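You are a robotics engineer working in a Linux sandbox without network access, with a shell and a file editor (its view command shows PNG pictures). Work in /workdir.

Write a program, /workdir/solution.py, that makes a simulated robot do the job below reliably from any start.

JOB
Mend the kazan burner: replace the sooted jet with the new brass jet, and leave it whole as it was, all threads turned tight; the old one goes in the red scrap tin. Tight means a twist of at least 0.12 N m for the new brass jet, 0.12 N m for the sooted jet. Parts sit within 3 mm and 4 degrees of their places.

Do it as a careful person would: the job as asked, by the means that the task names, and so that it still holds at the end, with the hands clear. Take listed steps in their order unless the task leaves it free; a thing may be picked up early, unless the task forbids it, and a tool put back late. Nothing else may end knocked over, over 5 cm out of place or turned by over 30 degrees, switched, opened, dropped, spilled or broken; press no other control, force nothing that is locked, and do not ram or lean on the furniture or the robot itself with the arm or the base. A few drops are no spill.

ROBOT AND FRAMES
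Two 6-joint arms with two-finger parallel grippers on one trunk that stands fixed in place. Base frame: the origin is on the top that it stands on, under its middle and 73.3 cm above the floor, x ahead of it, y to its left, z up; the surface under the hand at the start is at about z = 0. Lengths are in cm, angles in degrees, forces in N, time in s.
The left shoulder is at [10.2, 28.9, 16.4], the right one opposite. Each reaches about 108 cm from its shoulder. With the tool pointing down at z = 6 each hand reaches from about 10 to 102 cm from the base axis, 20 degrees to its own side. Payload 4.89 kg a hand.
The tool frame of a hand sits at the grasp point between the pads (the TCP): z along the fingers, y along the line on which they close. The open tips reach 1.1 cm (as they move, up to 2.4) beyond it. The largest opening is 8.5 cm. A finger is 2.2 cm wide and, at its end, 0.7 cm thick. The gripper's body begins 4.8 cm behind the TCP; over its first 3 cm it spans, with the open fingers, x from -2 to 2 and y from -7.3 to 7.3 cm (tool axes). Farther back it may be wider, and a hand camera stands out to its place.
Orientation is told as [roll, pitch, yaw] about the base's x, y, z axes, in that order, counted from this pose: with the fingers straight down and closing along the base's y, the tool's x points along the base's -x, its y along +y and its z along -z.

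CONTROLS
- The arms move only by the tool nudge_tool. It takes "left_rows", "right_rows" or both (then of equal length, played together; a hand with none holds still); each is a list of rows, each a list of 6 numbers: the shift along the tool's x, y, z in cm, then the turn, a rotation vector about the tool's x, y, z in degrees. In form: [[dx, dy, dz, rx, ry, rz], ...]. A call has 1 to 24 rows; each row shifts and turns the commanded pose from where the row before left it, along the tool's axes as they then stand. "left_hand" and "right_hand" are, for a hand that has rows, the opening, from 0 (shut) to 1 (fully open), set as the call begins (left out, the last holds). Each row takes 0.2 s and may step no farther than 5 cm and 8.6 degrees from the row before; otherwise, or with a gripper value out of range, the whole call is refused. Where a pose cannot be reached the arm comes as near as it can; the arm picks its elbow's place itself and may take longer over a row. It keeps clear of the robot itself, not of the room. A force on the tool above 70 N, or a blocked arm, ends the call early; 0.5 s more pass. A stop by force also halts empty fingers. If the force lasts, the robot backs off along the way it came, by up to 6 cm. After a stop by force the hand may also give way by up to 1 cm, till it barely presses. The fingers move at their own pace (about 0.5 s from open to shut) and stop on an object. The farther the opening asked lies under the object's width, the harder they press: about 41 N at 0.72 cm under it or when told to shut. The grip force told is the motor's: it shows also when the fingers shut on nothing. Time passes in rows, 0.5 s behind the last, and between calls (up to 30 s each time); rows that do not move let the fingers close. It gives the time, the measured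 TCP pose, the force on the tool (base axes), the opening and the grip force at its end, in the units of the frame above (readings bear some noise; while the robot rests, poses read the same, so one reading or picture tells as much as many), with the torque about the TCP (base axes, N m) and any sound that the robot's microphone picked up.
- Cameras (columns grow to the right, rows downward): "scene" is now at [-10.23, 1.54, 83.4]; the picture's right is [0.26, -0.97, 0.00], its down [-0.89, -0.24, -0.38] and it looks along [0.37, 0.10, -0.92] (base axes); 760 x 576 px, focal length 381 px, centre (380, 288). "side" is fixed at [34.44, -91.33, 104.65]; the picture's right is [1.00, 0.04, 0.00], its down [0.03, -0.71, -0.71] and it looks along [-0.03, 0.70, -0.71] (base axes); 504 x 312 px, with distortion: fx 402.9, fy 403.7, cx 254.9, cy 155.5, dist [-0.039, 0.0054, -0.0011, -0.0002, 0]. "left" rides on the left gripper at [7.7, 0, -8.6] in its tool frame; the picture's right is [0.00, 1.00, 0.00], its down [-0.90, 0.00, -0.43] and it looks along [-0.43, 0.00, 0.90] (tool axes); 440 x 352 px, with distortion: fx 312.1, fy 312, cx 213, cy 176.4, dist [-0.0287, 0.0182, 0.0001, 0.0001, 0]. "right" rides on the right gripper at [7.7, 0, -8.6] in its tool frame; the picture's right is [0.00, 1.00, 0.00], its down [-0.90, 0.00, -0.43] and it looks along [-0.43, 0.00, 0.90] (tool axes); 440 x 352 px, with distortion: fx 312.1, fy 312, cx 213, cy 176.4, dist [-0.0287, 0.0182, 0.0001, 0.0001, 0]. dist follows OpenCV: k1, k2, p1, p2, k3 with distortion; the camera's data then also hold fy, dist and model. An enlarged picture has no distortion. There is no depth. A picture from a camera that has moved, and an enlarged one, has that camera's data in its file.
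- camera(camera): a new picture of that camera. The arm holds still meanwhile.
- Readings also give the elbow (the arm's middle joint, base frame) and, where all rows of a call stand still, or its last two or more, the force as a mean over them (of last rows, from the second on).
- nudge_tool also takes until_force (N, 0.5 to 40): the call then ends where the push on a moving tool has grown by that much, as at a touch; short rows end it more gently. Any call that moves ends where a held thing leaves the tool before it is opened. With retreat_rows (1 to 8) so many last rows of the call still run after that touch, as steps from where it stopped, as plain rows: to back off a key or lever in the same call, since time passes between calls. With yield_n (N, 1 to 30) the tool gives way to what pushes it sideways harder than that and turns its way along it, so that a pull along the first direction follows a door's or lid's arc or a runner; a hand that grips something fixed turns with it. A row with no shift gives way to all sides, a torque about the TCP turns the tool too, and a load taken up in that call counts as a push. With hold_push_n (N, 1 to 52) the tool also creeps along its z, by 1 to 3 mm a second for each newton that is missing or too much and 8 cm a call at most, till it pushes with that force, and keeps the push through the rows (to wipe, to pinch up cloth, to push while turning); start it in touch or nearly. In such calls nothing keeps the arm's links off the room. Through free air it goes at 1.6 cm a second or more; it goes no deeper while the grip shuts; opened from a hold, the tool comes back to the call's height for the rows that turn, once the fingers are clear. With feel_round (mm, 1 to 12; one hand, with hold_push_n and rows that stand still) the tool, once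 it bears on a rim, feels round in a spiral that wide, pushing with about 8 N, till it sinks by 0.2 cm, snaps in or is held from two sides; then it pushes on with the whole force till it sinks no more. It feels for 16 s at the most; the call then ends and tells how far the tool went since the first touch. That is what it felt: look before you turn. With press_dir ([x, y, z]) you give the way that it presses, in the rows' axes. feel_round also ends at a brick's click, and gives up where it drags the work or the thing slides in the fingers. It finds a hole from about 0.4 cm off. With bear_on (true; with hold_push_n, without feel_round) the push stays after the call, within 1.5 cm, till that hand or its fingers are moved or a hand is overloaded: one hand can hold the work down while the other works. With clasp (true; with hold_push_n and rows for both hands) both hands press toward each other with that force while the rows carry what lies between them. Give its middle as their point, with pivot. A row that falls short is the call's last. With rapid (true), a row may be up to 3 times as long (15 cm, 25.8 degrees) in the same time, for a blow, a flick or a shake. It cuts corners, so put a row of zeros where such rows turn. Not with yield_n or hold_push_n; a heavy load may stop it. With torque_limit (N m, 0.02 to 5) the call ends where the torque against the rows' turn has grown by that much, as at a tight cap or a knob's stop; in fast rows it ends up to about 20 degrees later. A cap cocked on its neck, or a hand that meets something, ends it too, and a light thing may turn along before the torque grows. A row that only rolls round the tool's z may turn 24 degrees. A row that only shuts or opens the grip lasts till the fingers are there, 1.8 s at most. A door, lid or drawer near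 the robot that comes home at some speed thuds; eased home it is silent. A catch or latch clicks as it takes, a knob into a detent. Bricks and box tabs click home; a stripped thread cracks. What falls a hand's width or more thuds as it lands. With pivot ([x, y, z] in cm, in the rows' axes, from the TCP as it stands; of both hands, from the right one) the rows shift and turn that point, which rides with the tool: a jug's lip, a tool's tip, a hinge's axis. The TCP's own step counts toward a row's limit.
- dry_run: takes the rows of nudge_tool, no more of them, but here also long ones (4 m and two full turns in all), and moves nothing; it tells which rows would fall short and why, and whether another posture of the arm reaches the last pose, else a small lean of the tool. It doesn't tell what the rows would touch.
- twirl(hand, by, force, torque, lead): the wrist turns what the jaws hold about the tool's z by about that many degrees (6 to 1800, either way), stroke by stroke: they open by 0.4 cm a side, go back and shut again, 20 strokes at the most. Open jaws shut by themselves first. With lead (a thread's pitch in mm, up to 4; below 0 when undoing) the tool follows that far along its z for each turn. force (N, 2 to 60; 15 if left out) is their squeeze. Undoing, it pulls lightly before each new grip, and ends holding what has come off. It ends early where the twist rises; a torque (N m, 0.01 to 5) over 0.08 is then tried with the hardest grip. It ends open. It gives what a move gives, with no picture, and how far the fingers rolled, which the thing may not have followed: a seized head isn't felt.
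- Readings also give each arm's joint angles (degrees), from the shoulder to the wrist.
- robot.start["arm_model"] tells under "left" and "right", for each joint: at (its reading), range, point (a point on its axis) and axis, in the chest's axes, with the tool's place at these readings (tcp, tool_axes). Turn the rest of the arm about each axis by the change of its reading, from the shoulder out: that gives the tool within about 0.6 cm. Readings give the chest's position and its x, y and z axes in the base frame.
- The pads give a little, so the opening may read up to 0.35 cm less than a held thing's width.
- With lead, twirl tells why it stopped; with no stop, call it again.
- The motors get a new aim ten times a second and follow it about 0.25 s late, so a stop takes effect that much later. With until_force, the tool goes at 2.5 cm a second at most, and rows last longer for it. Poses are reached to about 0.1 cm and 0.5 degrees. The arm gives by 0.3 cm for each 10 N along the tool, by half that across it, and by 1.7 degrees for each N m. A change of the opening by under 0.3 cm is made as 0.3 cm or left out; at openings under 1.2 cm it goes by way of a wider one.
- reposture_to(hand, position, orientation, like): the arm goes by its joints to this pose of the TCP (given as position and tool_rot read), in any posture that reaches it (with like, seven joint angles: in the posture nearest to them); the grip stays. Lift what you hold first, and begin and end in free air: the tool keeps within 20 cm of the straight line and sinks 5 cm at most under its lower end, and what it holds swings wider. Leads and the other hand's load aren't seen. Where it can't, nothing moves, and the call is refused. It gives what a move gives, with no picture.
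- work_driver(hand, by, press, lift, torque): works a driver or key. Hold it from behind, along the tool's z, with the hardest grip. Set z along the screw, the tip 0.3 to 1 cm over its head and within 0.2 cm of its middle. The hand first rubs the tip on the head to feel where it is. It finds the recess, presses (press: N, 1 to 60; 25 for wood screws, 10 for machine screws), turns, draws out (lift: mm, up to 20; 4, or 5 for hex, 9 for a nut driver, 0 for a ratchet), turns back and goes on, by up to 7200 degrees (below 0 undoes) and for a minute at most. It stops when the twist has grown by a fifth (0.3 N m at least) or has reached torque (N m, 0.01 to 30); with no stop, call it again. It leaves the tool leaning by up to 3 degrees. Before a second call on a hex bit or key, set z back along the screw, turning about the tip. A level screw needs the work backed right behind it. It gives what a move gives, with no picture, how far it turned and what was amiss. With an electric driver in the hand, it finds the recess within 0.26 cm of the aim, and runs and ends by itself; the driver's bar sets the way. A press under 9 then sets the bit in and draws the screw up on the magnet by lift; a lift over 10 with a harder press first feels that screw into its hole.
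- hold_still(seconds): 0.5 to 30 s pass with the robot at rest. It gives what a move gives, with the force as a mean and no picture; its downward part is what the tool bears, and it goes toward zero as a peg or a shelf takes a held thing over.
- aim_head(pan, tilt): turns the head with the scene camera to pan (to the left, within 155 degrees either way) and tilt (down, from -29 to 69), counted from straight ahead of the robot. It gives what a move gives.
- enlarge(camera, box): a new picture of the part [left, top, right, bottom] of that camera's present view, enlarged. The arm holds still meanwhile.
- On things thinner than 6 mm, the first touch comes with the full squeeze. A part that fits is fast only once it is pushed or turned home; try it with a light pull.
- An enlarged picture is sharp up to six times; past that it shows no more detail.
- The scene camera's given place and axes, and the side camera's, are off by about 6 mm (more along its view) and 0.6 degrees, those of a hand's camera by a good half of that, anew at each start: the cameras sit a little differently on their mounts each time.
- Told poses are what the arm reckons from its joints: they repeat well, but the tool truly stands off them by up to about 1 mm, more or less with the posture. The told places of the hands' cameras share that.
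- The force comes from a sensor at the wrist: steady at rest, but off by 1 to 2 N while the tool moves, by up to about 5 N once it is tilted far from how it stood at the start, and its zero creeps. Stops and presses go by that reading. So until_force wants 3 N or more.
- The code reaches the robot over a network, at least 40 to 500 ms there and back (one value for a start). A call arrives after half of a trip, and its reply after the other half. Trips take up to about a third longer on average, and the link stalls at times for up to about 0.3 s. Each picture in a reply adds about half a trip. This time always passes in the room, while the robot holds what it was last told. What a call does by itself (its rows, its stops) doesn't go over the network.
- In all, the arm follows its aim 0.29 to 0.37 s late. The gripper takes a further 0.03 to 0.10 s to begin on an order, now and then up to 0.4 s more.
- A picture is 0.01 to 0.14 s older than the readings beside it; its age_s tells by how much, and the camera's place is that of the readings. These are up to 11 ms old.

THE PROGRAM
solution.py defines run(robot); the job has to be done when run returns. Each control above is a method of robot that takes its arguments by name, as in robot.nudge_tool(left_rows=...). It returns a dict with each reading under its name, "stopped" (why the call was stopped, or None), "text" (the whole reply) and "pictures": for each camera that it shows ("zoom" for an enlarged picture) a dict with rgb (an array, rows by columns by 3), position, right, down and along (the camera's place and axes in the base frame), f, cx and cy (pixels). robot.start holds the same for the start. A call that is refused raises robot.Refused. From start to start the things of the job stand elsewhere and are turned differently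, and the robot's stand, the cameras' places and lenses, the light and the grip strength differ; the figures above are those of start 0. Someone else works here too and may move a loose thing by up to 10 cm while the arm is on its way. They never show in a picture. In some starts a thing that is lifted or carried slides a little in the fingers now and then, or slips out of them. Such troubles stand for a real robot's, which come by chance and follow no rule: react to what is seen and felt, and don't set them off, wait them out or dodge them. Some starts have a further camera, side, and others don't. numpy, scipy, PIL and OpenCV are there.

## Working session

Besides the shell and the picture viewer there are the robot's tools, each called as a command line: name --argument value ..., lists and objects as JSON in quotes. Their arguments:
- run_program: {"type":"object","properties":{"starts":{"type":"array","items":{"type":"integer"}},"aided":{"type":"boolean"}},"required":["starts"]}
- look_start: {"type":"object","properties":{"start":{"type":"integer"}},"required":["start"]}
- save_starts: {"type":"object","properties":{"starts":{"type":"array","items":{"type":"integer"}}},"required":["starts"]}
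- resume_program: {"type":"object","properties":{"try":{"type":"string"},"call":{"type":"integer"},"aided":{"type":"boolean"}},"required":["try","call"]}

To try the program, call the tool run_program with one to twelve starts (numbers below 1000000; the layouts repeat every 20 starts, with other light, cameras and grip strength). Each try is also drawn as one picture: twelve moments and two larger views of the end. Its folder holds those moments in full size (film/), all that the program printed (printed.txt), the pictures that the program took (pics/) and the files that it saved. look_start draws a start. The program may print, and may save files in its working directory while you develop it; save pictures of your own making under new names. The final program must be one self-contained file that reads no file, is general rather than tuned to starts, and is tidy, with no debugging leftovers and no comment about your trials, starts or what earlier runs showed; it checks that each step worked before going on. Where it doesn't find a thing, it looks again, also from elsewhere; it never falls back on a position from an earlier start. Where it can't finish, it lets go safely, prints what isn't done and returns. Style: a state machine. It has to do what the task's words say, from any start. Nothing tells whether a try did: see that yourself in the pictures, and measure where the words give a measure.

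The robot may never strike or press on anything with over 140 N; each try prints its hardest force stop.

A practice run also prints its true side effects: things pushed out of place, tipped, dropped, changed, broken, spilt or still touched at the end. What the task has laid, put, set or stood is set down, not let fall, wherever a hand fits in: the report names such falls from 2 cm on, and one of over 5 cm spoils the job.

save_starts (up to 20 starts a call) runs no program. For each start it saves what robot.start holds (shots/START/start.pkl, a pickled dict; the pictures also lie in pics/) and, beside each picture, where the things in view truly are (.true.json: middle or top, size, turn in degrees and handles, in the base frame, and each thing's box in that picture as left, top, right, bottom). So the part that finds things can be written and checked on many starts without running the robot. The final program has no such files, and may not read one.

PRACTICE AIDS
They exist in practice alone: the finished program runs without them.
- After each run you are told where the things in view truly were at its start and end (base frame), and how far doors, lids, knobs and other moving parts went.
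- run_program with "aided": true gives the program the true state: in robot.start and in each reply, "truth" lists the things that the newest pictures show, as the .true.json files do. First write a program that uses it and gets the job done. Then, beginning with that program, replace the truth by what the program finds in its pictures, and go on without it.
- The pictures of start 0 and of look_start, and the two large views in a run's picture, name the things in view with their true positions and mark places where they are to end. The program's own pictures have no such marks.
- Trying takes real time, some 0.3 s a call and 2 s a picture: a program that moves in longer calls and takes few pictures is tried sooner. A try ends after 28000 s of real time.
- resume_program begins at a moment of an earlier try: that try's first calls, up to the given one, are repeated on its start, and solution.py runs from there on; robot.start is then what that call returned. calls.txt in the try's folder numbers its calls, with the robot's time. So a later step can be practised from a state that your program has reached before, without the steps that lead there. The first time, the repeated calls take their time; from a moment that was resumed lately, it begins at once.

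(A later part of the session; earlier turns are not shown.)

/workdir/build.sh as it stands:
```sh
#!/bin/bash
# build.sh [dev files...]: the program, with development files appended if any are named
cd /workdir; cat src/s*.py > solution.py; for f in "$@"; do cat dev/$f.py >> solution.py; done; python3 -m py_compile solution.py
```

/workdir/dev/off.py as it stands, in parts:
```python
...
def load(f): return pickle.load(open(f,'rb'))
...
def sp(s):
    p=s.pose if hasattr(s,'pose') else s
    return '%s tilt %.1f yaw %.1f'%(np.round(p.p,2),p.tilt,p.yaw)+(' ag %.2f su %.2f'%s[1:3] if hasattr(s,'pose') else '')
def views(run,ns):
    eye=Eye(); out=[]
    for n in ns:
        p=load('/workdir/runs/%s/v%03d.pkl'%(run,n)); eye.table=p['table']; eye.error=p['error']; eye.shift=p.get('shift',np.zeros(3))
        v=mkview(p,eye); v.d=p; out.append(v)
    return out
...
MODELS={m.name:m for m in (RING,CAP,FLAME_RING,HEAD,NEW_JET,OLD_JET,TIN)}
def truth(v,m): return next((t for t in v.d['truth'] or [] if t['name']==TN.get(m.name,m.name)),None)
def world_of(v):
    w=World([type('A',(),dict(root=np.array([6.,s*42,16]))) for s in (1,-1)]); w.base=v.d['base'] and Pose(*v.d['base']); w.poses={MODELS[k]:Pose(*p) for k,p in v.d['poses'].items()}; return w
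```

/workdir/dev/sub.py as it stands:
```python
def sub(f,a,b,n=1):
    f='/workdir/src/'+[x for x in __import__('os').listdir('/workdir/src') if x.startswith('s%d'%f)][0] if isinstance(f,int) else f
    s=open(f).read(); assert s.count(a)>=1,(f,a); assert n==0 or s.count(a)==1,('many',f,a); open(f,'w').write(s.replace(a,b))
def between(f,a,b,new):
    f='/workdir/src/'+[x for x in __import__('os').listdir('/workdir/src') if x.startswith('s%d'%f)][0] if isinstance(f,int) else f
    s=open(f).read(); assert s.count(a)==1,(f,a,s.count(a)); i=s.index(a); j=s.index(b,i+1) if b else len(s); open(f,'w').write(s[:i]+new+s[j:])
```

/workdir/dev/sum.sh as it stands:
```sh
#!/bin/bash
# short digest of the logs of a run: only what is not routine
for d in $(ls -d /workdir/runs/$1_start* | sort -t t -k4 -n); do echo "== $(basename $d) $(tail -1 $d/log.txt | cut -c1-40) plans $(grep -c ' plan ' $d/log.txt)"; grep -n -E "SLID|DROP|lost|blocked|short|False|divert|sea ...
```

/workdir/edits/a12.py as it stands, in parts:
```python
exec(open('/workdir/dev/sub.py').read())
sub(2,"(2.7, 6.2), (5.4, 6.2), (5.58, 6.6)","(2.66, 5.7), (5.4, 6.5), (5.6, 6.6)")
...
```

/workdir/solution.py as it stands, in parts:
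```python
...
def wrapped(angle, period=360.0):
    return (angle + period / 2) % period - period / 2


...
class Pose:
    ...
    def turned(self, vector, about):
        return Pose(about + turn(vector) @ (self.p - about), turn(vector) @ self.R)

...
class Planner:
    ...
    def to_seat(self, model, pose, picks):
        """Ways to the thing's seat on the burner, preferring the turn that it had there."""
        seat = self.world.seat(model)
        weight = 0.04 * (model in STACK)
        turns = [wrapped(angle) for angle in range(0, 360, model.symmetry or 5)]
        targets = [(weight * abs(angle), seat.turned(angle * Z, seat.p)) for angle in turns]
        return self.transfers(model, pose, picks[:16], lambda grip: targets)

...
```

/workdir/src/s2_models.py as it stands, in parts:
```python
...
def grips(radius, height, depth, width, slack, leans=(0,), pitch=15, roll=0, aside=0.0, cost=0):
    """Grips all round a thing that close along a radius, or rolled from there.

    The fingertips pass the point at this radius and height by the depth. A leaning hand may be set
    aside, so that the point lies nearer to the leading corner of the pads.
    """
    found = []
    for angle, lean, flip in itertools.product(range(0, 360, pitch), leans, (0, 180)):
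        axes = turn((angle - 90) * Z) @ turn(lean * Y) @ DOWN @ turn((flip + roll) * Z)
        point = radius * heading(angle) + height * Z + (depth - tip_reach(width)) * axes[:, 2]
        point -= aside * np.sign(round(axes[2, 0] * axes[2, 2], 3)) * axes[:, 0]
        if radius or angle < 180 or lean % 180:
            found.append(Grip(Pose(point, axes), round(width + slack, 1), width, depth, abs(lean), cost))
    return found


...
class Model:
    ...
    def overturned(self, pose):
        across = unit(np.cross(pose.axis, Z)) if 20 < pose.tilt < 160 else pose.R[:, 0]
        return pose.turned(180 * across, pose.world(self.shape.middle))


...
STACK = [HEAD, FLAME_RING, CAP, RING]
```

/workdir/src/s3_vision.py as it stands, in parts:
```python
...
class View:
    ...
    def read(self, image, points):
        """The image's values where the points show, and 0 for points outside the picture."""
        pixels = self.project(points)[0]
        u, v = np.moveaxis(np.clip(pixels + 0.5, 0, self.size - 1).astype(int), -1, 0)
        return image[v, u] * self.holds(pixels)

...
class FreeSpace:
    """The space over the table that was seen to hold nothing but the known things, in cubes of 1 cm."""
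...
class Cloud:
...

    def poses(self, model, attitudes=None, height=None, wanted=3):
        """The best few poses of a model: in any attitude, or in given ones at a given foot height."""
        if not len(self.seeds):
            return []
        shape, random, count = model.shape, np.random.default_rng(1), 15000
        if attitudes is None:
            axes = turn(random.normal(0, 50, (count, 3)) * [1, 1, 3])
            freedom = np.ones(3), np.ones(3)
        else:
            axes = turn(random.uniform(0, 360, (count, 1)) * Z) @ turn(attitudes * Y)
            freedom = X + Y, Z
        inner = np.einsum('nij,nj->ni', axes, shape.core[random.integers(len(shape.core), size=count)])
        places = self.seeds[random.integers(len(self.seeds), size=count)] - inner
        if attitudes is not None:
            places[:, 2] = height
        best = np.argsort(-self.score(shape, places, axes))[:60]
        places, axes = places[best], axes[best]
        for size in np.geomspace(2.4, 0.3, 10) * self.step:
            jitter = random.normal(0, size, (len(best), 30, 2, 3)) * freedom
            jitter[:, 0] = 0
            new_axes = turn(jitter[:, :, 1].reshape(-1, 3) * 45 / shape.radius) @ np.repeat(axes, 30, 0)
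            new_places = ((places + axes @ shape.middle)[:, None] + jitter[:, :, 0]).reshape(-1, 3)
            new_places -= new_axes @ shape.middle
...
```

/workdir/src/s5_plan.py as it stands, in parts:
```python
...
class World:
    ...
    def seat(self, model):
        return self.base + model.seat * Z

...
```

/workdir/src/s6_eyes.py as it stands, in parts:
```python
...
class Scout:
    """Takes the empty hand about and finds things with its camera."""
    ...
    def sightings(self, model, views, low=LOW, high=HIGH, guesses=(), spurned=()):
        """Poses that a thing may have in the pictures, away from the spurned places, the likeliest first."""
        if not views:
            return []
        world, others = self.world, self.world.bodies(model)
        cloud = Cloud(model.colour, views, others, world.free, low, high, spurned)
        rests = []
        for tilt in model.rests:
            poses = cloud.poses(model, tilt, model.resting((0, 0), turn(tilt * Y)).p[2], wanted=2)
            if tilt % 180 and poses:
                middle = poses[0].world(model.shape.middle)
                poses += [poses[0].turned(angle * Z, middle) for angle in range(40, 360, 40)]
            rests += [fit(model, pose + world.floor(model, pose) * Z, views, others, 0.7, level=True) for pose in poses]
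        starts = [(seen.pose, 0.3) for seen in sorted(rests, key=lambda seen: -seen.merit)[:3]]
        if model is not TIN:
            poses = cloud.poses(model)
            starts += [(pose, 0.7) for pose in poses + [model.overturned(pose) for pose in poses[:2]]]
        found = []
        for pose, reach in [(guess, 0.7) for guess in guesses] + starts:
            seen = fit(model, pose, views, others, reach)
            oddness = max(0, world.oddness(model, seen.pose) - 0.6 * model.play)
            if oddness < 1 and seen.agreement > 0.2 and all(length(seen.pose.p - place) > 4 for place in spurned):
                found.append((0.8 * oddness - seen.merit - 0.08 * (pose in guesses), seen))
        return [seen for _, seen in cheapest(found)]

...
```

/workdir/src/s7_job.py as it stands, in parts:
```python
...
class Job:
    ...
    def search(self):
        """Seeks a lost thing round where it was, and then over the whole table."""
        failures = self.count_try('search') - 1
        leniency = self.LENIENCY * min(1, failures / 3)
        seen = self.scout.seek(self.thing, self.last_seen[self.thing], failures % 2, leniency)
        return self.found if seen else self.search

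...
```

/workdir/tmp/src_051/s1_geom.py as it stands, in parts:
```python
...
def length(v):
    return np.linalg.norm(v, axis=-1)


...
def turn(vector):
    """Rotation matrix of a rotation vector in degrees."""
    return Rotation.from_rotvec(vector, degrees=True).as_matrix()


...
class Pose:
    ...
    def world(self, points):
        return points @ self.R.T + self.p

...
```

View /workdir/tmp/a.png

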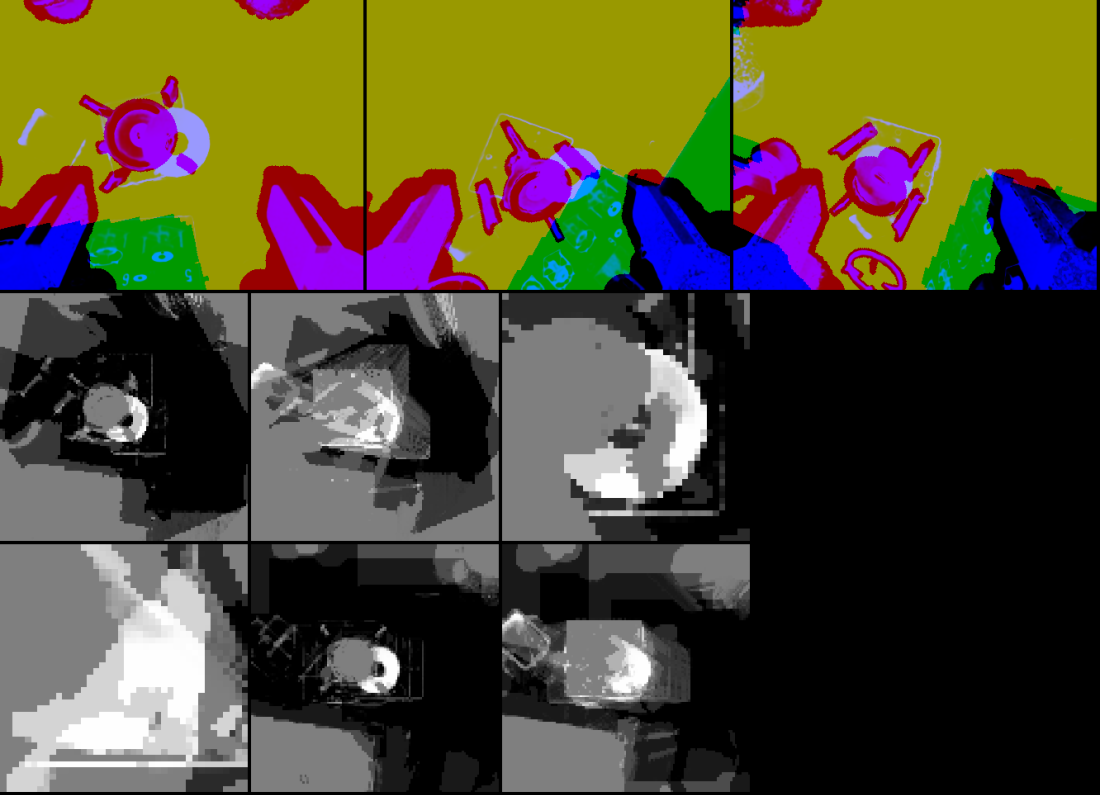

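```bash
cd /workdir && cp src/s3_vision.py tmp/s3_old.py && cp src/s6_eyes.py tmp/s6_old.py && cat > edits/a13.py <<'E'
exec(open('/workdir/dev/sub.py').read())
sub(3,'''    def poses(self, model, attitudes=None, height=None, wanted=3):
        """The best few poses of a model: in any attitude, or in given ones at a given foot height."""''','''    def poses(self, model, tilt=None, height=None, wanted=3):
        """The best few poses of a model, with any tilt and height of its foot or with the given ones."""''')
between(3,"        if attitudes is None:","        inner = np.einsum",'''        if tilt is None:
            axes = turn(random.normal(0, 50, (count, 3)) * [1, 1, 3])
        else:
            axes = turn(random.uniform(0, 360, (count, 1)) * Z) @ turn(tilt * Y)
        freedom = [[1, 1, height is None], [tilt is None, tilt is None, 1]]
''')
sub(3,"        if attitudes is not None:\n","        if height is not None:\n")
sub(6,"""            poses = cloud.poses(model)
            starts += [(pose, 0.7) for pose in poses + [model.overturned(pose) for pose in poses[:2]]]
""","""            for poses in cloud.poses(model), cloud.poses(model, 0, wanted=2), cloud.poses(model, 30, wanted=1):
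                starts += [(pose, 0.7) for pose in poses + [model.overturned(pose) for pose in poses[:-1]]]
""")
E
python3 edits/a13.py; cat > dev/t11.py <<'E'
"""regression: close sightings of things that did not lie upright, and wide ones after drops"""
exec(open('dev/off.py').read())
import re,multiprocessing as mp
cases=[]
for f in sorted(glob.glob('runs/0[45][179]_start*/log.txt')):
    L=open(f).read(); got=set()
    if '/04'in f and not re.search('04[79]',f): continue
    for k in re.finditer(r'seen v(\d+)-(\d+) ([a-z ]+) (True|False) .*true t(\d+)',L):
        key=(k[3],k[5])
        if k[3] not in('scrap tin','new brass jet') and int(k[5])>1 and key not in got:
            got.add(key); cases.append((f.split('/')[1],k[3],[int(k[1]),int(k[1])+1]))
cases+=[('051_start32','flame cap',[19,20,21]),('051_start32','flame cap',[32,33,34,35,36,37,38])]
def one(c):
    run,name,ns=c; m=MODELS[name]; vs=views(run,ns); w=world_of(vs[0]); w.poses.pop(m,None); t=next((truth(v,m) for v in vs if truth(v,m)),None)
    if not t: return None
    fs=FreeSpace.__new__(FreeSpace); vars(fs).update(load('runs/%s/free.pkl'%run)); w.free=fs
    sc=Scout.__new__(Scout); sc.world=w; x=np.array(t['centre']); r=m.shape.radius+3
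    box=(x-r,x+r) if len(ns)==2 else ((*(x[:2]-28),-1),(*(x[:2]+28),19))
    t0=time.time(); s=sc.sightings(m,vs,*box); t0=time.time()-t0
    if not s: return run,name,ns,t['tilt'],None,t0
    p=s[0].pose; dt=abs(p.tilt-t['tilt']); dt=min(dt,abs(180-p.tilt-t['tilt'])) if m.reversible else dt
    ok=length(p.world(m.shape.middle)-x)<.6 and dt<8
    return run,name,ns,t['tilt'],ok or '%s'%sp(s[0]),t0
R=[r for r in mp.Pool(4).map(one,cases) if r]
print(len(R),'ok',sum(r[4] is True for r in R),'cpu %.1f'%np.mean([r[5] for r in R]))
for r in R:
    if r[4] is not True: print(r[:5])
E
nproc; OMP_NUM_THREADS=1 timeout 570 python3 dev/t11.py
```

```text
2
37 ok 0 cpu 6.3
('047_start0', 'sooted jet', [37, 38], 90, np.True_)
('047_start0', 'flame cap', [62, 63], 180, np.True_)
('047_start16', 'flame cap', [73, 74], 8, None)
('047_start18', 'sooted jet', [32, 33], 126, np.True_)
('047_start18', 'sooted jet', [36, 37], 125, np.True_)
('047_start18', 'sooted jet', [47, 48], 92, np.True_)
('047_start18', 'sooted jet', [59, 60], 90, '[ 47.41 -13.95   1.52] tilt 95.5 yaw 42.6 ag 0.69 su 0.56')
('047_start22', 'sooted jet', [30, 31], 126, '[32.3   2.98  0.14] tilt 18.0 yaw -119.8 ag 0.56 su 0.40')
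('047_start22', 'sooted jet', [36, 37], 90, np.True_)
('047_start22', 'burner head', [49, 50], 68, np.True_)
('047_start22', 'burner head', [51, 52], 66, np.True_)
('047_start22', 'support ring', [83, 84], 9, np.True_)
('047_start34', 'burner head', [28, 29], 26, np.True_)
('047_start34', 'sooted jet', [68, 69], 126, None)
('047_start34', 'sooted jet', [142, 143], 90, np.True_)
('047_start6', 'flame ring', [26, 27], 11, np.True_)
('049_start10', 'flame ring', [26, 27], 180, np.True_)
('049_start16', 'burner head', [54, 55], 66, np.True_)
('049_start16', 'support ring', [91, 92], 12, np.True_)
('049_start16', 'support ring', [110, 111], 50, np.True_)
('049_start27', 'support ring', [22, 23], 3, np.True_)
('049_start37', 'burner head', [76, 77], 66, np.True_)
('049_start45', 'flame cap', [62, 63], 180, np.True_)
('051_start27', 'support ring', [22, 23], 52, '[38.16 14.48  8.42] tilt 139.7 yaw -80.4 ag 0.30 su 0.28')
('051_start27', 'burner head', [37, 38], 66, np.True_)
('051_start32', 'flame cap', [22, 23], 4, np.True_)
('051_start40', 'flame ring', [26, 27], 2, np.True_)
('051_start42', 'flame ring', [31, 32], 9, np.True_)
('051_start43', 'burner head', [33, 34], 66, np.True_)
('051_start44', 'flame ring', [26, 27], 180, np.True_)
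('051_start44', 'burner head', [47, 48], 66, np.True_)
('051_start46', 'flame ring', [46, 47], 180, np.True_)
('051_start48', 'sooted jet', [47, 48], 126, np.True_)
('051_start48', 'sooted jet', [53, 54], 125, np.True_)
('051_start48', 'sooted jet', [61, 62], 90, np.True_)
('051_start32', 'flame cap', [19, 20, 21], 4, np.True_)
('051_start32', 'flame cap', [32, 33, 34, 35, 36, 37, 38], 4, np.True_)
```

```bash
cd /workdir && sed -i 's/ok=length(p.world(m.shape.middle)-x)<.6 and dt<8/ok=bool(length(p.world(m.shape.middle)-x)<.6 and dt<8)/' dev/t11.py; python3 - <<'E'
exec(open('/workdir/dev/sub.py').read())
sub(6,"""        found = []
        for pose, reach in [(guess, 0.7)""","""        if model in STACK:
            starts.append((world.seat(model), 0.7))
        found = []
        for pose, reach in [(guess, 0.7)""")
E
dev/sum.sh 051 130 60 | grep -v unreach | grep -E "==|False|drag|divert|short|give_up|blocked" | awk '/start32/{s=1} /start4/{s=0} !s' | cut -c1-135 | head -50; grep -v unreach runs/051_start27/log.txt | sed 's/  */ /g' | cut -c1-150 | awk '/DROP support/{f=1} f' | head -14
```

```text
== 051_start27  1311 finish                     its sea plans 16
== 051_start40  1472 finish                     its sea plans 18
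== 051_start41  1154 finish                     its sea plans 14
== 051_start42  1197 finish                     its sea plans 13
== 051_start43  1296 finish                     its sea plans 16
64: 543 divert burner head the table cpu0.0 
== 051_start44  1164 finish                     its sea plans 15
== 051_start46  1042 finish                     its sea plans 13
== 051_start48  1265 finish                     its sea plans 15
== 051_start51  1519 finish                     its sea plans 17
== 051_start53  1036 finish                     its sea plans 12
== 051_start58  1534 finish                     its sea plans 19
105: 900 drag new brass jet the table cpu6.6 
 DROP support ring (38.22 7.54 18.52) l0.4 s-0
 235 carry support ring the table cpu5.3 w 6.84 z 18.53
 237 dropped support ring the table cpu0.0 
 237 locate support ring the table cpu0.0 
 seen v22-23 support ring True (38.10 13.96 6.89) t52.4 y19 ag 0.64 su 0.56 err (-0.04 0.05 -0.07) true t52 rival t121 su 0.26
 270 search support ring the table cpu4.3 
 seen v24-25 flame cap True (31.87 10.11 11.07) t0.5 y-90 ag 0.86 su 0.81 err (-0.03 0.11 -0.05) true t0 
 281 locate flame cap the table cpu1.5 
 281 plan support ring the table cpu0.5 lean 0 pick (42.72 9.50 9.88) l52.4 s19 place (58.00 58.00 0.00) t0.0 y19 
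 300 grasp support ring the table cpu0.3 w 5.40 z 9.82
 316 carry support ring the table cpu5.7 w 5.40 z 5.31
 stop touched (60.04 51.92 3.10) l0.2 s19 w 5.4 F [-0.2 0.2 -4.9] Tz 0.01 
 323 set_down support ring the table cpu0.0 
 seen v26-27 flame cap True (31.87 10.16 11.07) t0.8 y-90 ag 0.89 su 0.85 err (-0.03 0.16 -0.05) true t0 
```

```bash
cd /workdir && python3 - <<'E'
exec(open('/workdir/dev/sub.py').read())
sub(5,"""        weight = 0.04 * (model in STACK)
        turns = [wrapped(angle) for angle in range(0, 360, model.symmetry or 5)]
        targets = [(weight * abs(angle), seat.turned(angle * Z, seat.p)) for angle in turns]
""","""        targets = [(6 * (model in STACK and angle > 0), seat.turned(angle * Z, seat.p))
                   for angle in range(0, 360, model.symmetry or 5)]
""")
E
./build.sh && tail -5 solution.py && grep -c "hook" solution.py; rm -rf tmp/src_052; cp -r src tmp/src_052; cp solution.py tmp/solution_052.py
```

```text
        print(f'Stopped ({reason}). Not done: {"; ".join(undone) or "the last check"}.')


def run(robot):
    Job(robot).run()
0
```

run_program --starts '[100,101,102,103,104,105,106,107,108,109]'

```text
start 100: the program ran to its end; ended at 1299 s after 608 calls; force stops 0; side effects: none; picture: runs/052_start100/film.png
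truly, at the start (base frame, cm): burner head middle [37.0, 15.0, 6.9], turned -90.0 degrees; brass flame ring middle [37.0, 15.0, 10.9], turned -90.0 degrees; flame cap middle [37.0, 15.0, 11.8], turned -90.0 degrees; kazan support ring middle [37.0, 15.0, 13.5], turned -90.0 degrees; new brass jet middle [20.9, -0.3, 1.2], turned 26.0 degrees; sooted jet middle [37.0, 15.0, 6.1], turned -90.0 degrees; gorelka scrap top [28.2, -11.5, 0.4], turned 38.0 degrees; leaflet middle [52.6, -19.3, 13.3], turned -105.0 degrees; red scrap tin middle [28.2, -11.5, 1.3], turned 38.0 degrees
truly, at the end (base frame, cm): burner head middle [37.1, 15.0, 6.9], turned -148.0 degrees; brass flame ring middle [37.0, 14.9, 10.9], turned -92.0 degrees; flame cap middle [37.0, 14.9, 11.8], turned -84.0 degrees; kazan support ring middle [37.0, 14.9, 13.5], turned -90.0 degrees; new brass jet middle [37.0, 15.0, 6.1], turned -114.0 degrees; sooted jet middle [28.3, -11.6, 1.9], turned 9.0 degrees; gorelka scrap top [28.2, -11.5, 0.4], turned 38.0 degrees; red scrap tin middle [28.2, -11.5, 1.3], turned 38.0 degrees; leaflet middle [52.6, -19.3, 13.3], turned -105.0 degrees
The burner is whole again with the new jet tight, and the old jet is in the tin.

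start 101: the program ran to its end; ended at 992 s after 414 calls; force stops 0; side effects: none; picture: runs/052_start101/film.png
truly, at the start (base frame, cm): burner head middle [37.0, 15.0, 6.9], turned -90.0 degrees; brass flame ring middle [37.0, 15.0, 10.9], turned -90.0 degrees; flame cap middle [37.0, 15.0, 11.8], turned -90.0 degrees; kazan support ring middle [37.0, 15.0, 13.5], turned -90.0 degrees; new brass jet middle [25.0, 0.0, 1.2], turned -105.0 degrees; gorelka scrap top [29.0, -15.0, 0.4], turned -90.0 degrees; leaflet middle [60.0, -19.1, 13.3], turned -84.0 degrees
truly, at the end (base frame, cm): burner head middle [37.0, 15.0, 6.9], turned -90.0 degrees; brass flame ring middle [37.0, 15.0, 10.9], turned -89.0 degrees; flame cap middle [37.0, 15.0, 11.8], turned -88.0 degrees; kazan support ring middle [37.1, 15.0, 13.5], turned -90.0 degrees; new brass jet middle [37.0, 15.0, 6.1], turned 136.0 degrees; sooted jet middle [29.1, -15.0, 1.9], turned -80.0 degrees; gorelka scrap top [29.0, -15.0, 0.4], turned -90.0 degrees; red scrap tin middle [29.0, -15.0, 1.3], turned -90.0 degrees; leaflet middle [60.0, -19.1, 13.3], turned -84.0 degrees
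The burner is whole again with the new jet tight, and the old jet is in the tin.

start 102: the program ran to its end; ended at 1078 s after 447 calls; force stops 0; side effects: none; picture: runs/052_start102/film.png
truly, at the start (base frame, cm): burner head middle [37.0, 15.0, 6.9], turned -90.0 degrees; brass flame ring middle [37.0, 15.0, 10.9], turned -90.0 degrees; flame cap middle [37.0, 15.0, 11.8], turned -90.0 degrees; kazan support ring middle [37.0, 15.0, 13.5], turned -90.0 degrees; new brass jet middle [27.5, -3.7, 1.2], turned 153.0 degrees; gorelka scrap top [29.0, -15.0, 0.4], turned -90.0 degrees; leaflet middle [65.1, 1.1, 13.3], turned -93.0 degrees; red scrap tin middle [29.0, -15.0, 1.3], turned -90.0 degrees
truly, at the end (base frame, cm): burner head middle [37.0, 14.9, 6.9], turned -90.0 degrees; brass flame ring middle [37.1, 14.9, 10.9], turned -91.0 degrees; flame cap middle [37.1, 14.8, 11.8], turned -91.0 degrees; kazan support ring middle [36.9, 15.0, 13.5], turned -90.0 degrees; new brass jet middle [37.0, 15.0, 6.1], turned -64.0 degrees; sooted jet middle [29.1, -15.0, 1.9], turned 102.0 degrees; gorelka scrap top [29.0, -15.0, 0.4], turned -90.0 degrees; red scrap tin middle [29.0, -15.0, 1.3], turned -90.0 degrees
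The burner is whole again with the new jet tight, and the old jet is in the tin.

start 103: the program ran to its end; ended at 1270 s after 494 calls; force stops 0; side effects: none; picture: runs/052_start103/film.png
truly, at the start (base frame, cm): burner head middle [37.0, 5.0, 6.9], turned -90.0 degrees; brass flame ring middle [37.0, 5.0, 10.9], turned -90.0 degrees; flame cap middle [37.0, 5.0, 11.8], turned -90.0 degrees; kazan support ring middle [37.0, 5.0, 13.5], turned -90.0 degrees; new brass jet middle [24.5, -27.3, 1.2], turned -119.0 degrees; sooted jet middle [37.0, 5.0, 6.1], turned -90.0 degrees; gorelka scrap top [20.4, -3.8, 0.4], turned 74.0 degrees; leaflet middle [62.7, -10.7, 13.3], turned -99.0 degrees
truly, at the end (base frame, cm): burner head middle [37.0, 5.0, 6.9], turned -163.0 degrees; brass flame ring middle [37.0, 4.9, 10.9], turned -91.0 degrees; flame cap middle [37.0, 5.1, 11.8], turned -92.0 degrees; kazan support ring middle [36.9, 5.0, 13.5], turned -90.0 degrees; new brass jet middle [37.0, 5.0, 6.1], turned 167.0 degrees; sooted jet middle [20.5, -3.7, 1.9], turned -127.0 degrees; gorelka scrap top [20.4, -3.8, 0.4], turned 74.0 degrees; red scrap tin middle [20.4, -3.8, 1.3], turned 74.0 degrees
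The burner is whole again with the new jet tight, and the old jet is in the tin.

start 104: the program ran to its end; ended at 1047 s after 490 calls; force stops 0; side effects: none; picture: runs/052_start104/film.png
truly, at the start (base frame, cm): burner head middle [37.0, 5.0, 6.9], turned -90.0 degrees; brass flame ring middle [37.0, 5.0, 10.9], turned -90.0 degrees; flame cap middle [37.0, 5.0, 11.8], turned -90.0 degrees; kazan support ring middle [37.0, 5.0, 13.5], turned -90.0 degrees; new brass jet middle [39.5, -9.8, 1.2], turned 104.0 degrees; gorelka scrap top [20.4, -7.9, 0.4], turned -86.0 degrees; leaflet middle [63.5, -15.4, 13.3], turned -97.0 degrees
truly, at the end (base frame, cm): burner head middle [37.0, 4.9, 6.9], turned -92.0 degrees; brass flame ring middle [36.9, 5.0, 10.9], turned -91.0 degrees; flame cap middle [36.8, 5.0, 11.8], turned -91.0 degrees; kazan support ring middle [36.9, 4.9, 13.5], turned -89.0 degrees; sooted jet middle [20.5, -7.9, 1.9], turned -145.0 degrees; gorelka scrap top [20.4, -7.9, 0.4], turned -86.0 degrees; red scrap tin middle [20.4, -7.9, 1.3], turned -86.0 degrees
The burner is whole again with the new jet tight, and the old jet is in the tin.

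start 105: the program ran to its end; ended at 981 s after 506 calls; force stops 0; side effects: none; picture: runs/052_start105/film.png
truly, at the start (base frame, cm): burner head middle [37.0, 15.0, 6.9], turned -90.0 degrees; brass flame ring middle [37.0, 15.0, 10.9], turned -90.0 degrees; flame cap middle [37.0, 15.0, 11.8], turned -90.0 degrees; kazan support ring middle [37.0, 15.0, 13.5], turned -90.0 degrees; new brass jet middle [13.4, 4.7, 1.2], turned 82.0 degrees; sooted jet middle [37.0, 15.0, 6.1], turned -90.0 degrees; gorelka scrap top [30.4, -10.1, 0.4], turned 175.0 degrees; leaflet middle [64.3, -15.6, 13.3], turned -85.0 degrees; red scrap tin middle [30.4, -10.1, 1.3], turned 175.0 degrees
truly, at the end (base frame, cm): burner head middle [37.1, 15.0, 6.9], turned -84.0 degrees; brass flame ring middle [37.0, 15.0, 10.9], turned -89.0 degrees; flame cap middle [37.0, 14.9, 11.8], turned -91.0 degrees; kazan support ring middle [36.9, 15.0, 13.5], turned -90.0 degrees; new brass jet middle [37.0, 15.0, 6.1], turned -103.0 degrees; sooted jet middle [30.3, -10.1, 1.9], turned -20.0 degrees; gorelka scrap top [30.4, -10.1, 0.4], turned 175.0 degrees; red scrap tin middle [30.4, -10.1, 1.3], turned 175.0 degrees; leaflet middle [64.3, -15.6, 13.3], turned -85.0 degrees
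The burner is whole again with the new jet tight, and the old jet is in the tin.

start 106: the program ran to its end; ended at 982 s after 463 calls; force stops 0; side effects: none; picture: runs/052_start106/film.png
truly, at the start (base frame, cm): burner head middle [32.0, 10.0, 6.9], turned -90.0 degrees; brass flame ring middle [32.0, 10.0, 10.9], turned -90.0 degrees; flame cap middle [32.0, 10.0, 11.8], turned -90.0 degrees; kazan support ring middle [32.0, 10.0, 13.5], turned -90.0 degrees; new brass jet middle [30.3, -8.5, 1.2], turned 135.0 degrees; gorelka scrap top [16.0, -14.0, 0.4], turned -15.0 degrees; leaflet middle [59.1, -21.9, 13.3], turned -88.0 degrees
truly, at the end (base frame, cm): burner head middle [32.1, 10.0, 6.9], turned -97.0 degrees; brass flame ring middle [32.1, 10.0, 10.9], turned -89.0 degrees; flame cap middle [32.1, 10.1, 11.8], turned -90.0 degrees; kazan support ring middle [31.9, 10.0, 13.5], turned -89.0 degrees; new brass jet middle [32.0, 10.0, 6.1], turned 141.0 degrees; sooted jet middle [16.1, -14.0, 1.9], turned -66.0 degrees; gorelka scrap top [16.0, -14.0, 0.4], turned -15.0 degrees; red scrap tin middle [16.0, -14.0, 1.3], turned -15.0 degrees
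The burner is whole again with the new jet tight, and the old jet is in the tin.

start 107: the program ran to its end; ended at 977 s after 466 calls; force stops 0; side effects: none; picture: runs/052_start107/film.png
truly, at the start (base frame, cm): burner head middle [32.0, 10.0, 6.9], turned -90.0 degrees; brass flame ring middle [32.0, 10.0, 10.9], turned -90.0 degrees; flame cap middle [32.0, 10.0, 11.8], turned -90.0 degrees; kazan support ring middle [32.0, 10.0, 13.5], turned -90.0 degrees; new brass jet middle [33.5, -21.9, 1.2], turned -52.0 degrees; gorelka scrap top [30.7, -10.4, 0.4], turned -97.0 degrees; leaflet middle [48.8, -22.5, 13.3], turned -87.0 degrees
truly, at the end (base frame, cm): burner head middle [32.0, 10.0, 6.9], turned -90.0 degrees; brass flame ring middle [32.1, 10.0, 10.9], turned -88.0 degrees; flame cap middle [32.1, 10.1, 11.8], turned -89.0 degrees; kazan support ring middle [31.9, 9.9, 13.5], turned -90.0 degrees; new brass jet middle [32.0, 10.0, 6.1], turned 138.0 degrees; sooted jet middle [30.8, -10.4, 1.9], turned -60.0 degrees; gorelka scrap top [30.7, -10.4, 0.4], turned -97.0 degrees; red scrap tin middle [30.7, -10.4, 1.3], turned -97.0 degrees; leaflet middle [48.8, -22.5, 13.3], turned -87.0 degrees
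The burner is whole again with the new jet tight, and the old jet is in the tin.

start 108: the program ran to its end; ended at 1136 s after 474 calls; force stops 0; side effects: none; picture: runs/052_start108/film.png
truly, at the start (base frame, cm): burner head middle [37.0, 15.0, 6.9], turned -90.0 degrees; brass flame ring middle [37.0, 15.0, 10.9], turned -90.0 degrees; flame cap middle [37.0, 15.0, 11.8], turned -90.0 degrees; kazan support ring middle [37.0, 15.0, 13.5], turned -90.0 degrees; new brass jet middle [23.5, 10.2, 1.2], turned -19.0 degrees; gorelka scrap top [29.0, -15.0, 0.4], turned -90.0 degrees; leaflet middle [65.4, -3.5, 13.3], turned -90.0 degrees; red scrap tin middle [29.0, -15.0, 1.3], turned -90.0 degrees
truly, at the end (base frame, cm): burner head middle [37.0, 15.0, 6.9], turned -90.0 degrees; brass flame ring middle [37.0, 15.0, 10.9], turned -87.0 degrees; flame cap middle [37.1, 14.9, 11.8], turned -90.0 degrees; kazan support ring middle [37.0, 14.9, 13.5], turned -90.0 degrees; new brass jet middle [37.0, 15.0, 6.1], turned -109.0 degrees; sooted jet middle [29.0, -15.0, 1.9], turned 98.0 degrees; gorelka scrap top [29.0, -15.0, 0.4], turned -90.0 degrees; red scrap tin middle [29.0, -15.0, 1.3], turned -90.0 degrees
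The burner is whole again with the new jet tight, and the old jet is in the tin.

start 109: the program ran to its end; ended at 1053 s after 499 calls; force stops 0; side effects: none; picture: runs/052_start109/film.png
truly, at the start (base frame, cm): burner head middle [32.0, 10.0, 6.9], turned -90.0 degrees; brass flame ring middle [32.0, 10.0, 10.9], turned -90.0 degrees; flame cap middle [32.0, 10.0, 11.8], turned -90.0 degrees; kazan support ring middle [32.0, 10.0, 13.5], turned -90.0 degrees; new brass jet middle [9.5, -3.6, 1.2], turned 35.0 degrees; gorelka scrap top [22.2, -9.8, 0.4], turned 55.0 degrees; leaflet middle [56.6, -15.7, 13.3], turned -86.0 degrees
truly, at the end (base frame, cm): burner head middle [32.0, 10.0, 6.9], turned -91.0 degrees; brass flame ring middle [32.0, 9.9, 10.9], turned -87.0 degrees; flame cap middle [31.9, 9.9, 11.8], turned -90.0 degrees; kazan support ring middle [32.0, 10.0, 13.5], turned 90.0 degrees; sooted jet middle [22.3, -9.7, 1.9], turned -91.0 degrees; gorelka scrap top [22.2, -9.8, 0.4], turned 55.0 degrees; red scrap tin middle [22.2, -9.8, 1.3], turned 55.0 degrees; leaflet middle [56.6, -15.7, 13.3], turned -86.0 degrees
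The burner is whole again with the new jet tight, and the old jet is in the tin.
```

```bash
cd /workdir; ls runs/052_start100 runs/052_start100/film; head -c 600 runs/052_start100/calls.txt; for s in 100 101 102 103 104 105 106 107 108 109; do echo "$s: $(grep -c -i 'left the tool' runs/052_start$s/calls.txt) $(cat runs/052_start$s/printed.txt | wc -l)"; done; cat start0/pics/000_scene.json | head -c 900; python3 - <<'E'
import json,glob
for f in glob.glob('/workdir/shots/0/pics/*scene*.true.json'):
    print(open(f).read()[:1800])
E
```

```text
runs/052_start100:
calls.txt
film
film.png
pics
printed.txt
solution.py

runs/052_start100/film:
00_0s.png
01_37s.png
02_75s.png
03_117s.png
04_172s.png
05_241s.png
06_387s.png
07_590s.png
08_810s.png
09_950s.png
10_1112s.png
11_1299s.png
1 1.0 s nudge_tool
2 2.5 s nudge_tool
3 2.7 s dry_run
4 5.4 s nudge_tool
5 6.7 s nudge_tool
6 6.9 s enlarge
7 7.3 s dry_run
8 10.2 s nudge_tool
9 11.5 s nudge_tool
10 11.8 s enlarge
11 12.2 s dry_run
12 17.9 s nudge_tool
13 23.7 s nudge_tool
14 26.4 s nudge_tool
15 27.7 s nudge_tool
16 27.9 s dry_run
17 31.0 s nudge_tool
18 32.3 s nudge_tool
19 32.5 s enlarge
20 33.0 s dry_run
21 37.2 s nudge_tool
22 38.5 s nudge_tool
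23 38.8 s enlarge
24 39.2 s dry_run
25 42.5 s nudge_tool
26 43.7 s nudge_tool
27 44.0 s enlarge
28 46.3 s dry_run
29 49.1 s nudge_tool
30 50.4 s nudge_tool
31 50.7 s enlarge
32 5100: 0 1
101: 0 1
102: 0 1
103: 0 1
104: 0 1
105: 0 1
106: 0 1
107: 0 1
108: 0 1
109: 0 1
{"position": [-10.23, 1.54, 83.4], "right": [0.2562, -0.9666, 0.0], "down": [-0.8933, -0.2368, -0.3821], "along": [0.3693, 0.0979, -0.9241], "f": 381.0, "cx": 380.0, "cy": 288.0, "age_s": 0.02}{"time_s": 0.0, "things": [{"name": "burner head", "centre": [37.0, 15.0, 6.9], "size": [11.2, 11.2, 7.8], "yaw": -90.0, "tilt": 0, "foot_top_z": [3.0, 10.8], "box": [351, 202, 401, 238]}, {"name": "brass flame ring", "centre": [37.0, 15.0, 10.9], "size": [10.0, 10.0, 1.8], "yaw": -90.0, "tilt": 0, "foot_top_z": [10.0, 11.8], "box": [355, 220, 397, 232]}, {"name": "flame cap", "centre": [37.0, 15.0, 11.8], "size": [10.6, 10.6, 1.3], "yaw": -90.0, "tilt": 0, "foot_top_z": [11.1, 12.4], "box": [352, 188, 400, 230]}, {"name": "kazan support ring", "centre": [37.0, 15.0, 13.5], "size": [18.4, 18.4, 3.4], "yaw": -90.0, "tilt": 0, "foot_top_z": [11.8, 15.2], "box": [334, 167, 418, 245]}, {"name": "new brass jet", "centre": [20.9, -0.3, 1.2], "size": [2.4, 2.4, 3.0], "yaw": 26.0, "tilt": 90, "foot_top_z": [0.0, 2.4], "box": [418, 301, 431, 316]}, {"name": "gorelka scrap", "top": [28.2, -11.5, 0.4], "size": [10.4, 8.4], "yaw": 38.0}, {"name": "leaflet", "centre": [52.6, -19.4, 13.3], "size": [42.0, 19.3, 26.5], "yaw": -106.0, "tilt": 0, "foot_top_z": [0.0, 26.5], "box": [432, 79, 689, 280]}, {"name": "red scrap tin", "centre": [28.2, -11.5, 1.3], "size": [11.0, 9.0, 2.5], "yaw": 38.0, "tilt": 0, "foot_top_z": [0.0, 2.5], "box": [451, 263, 507, 318]}]}
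```

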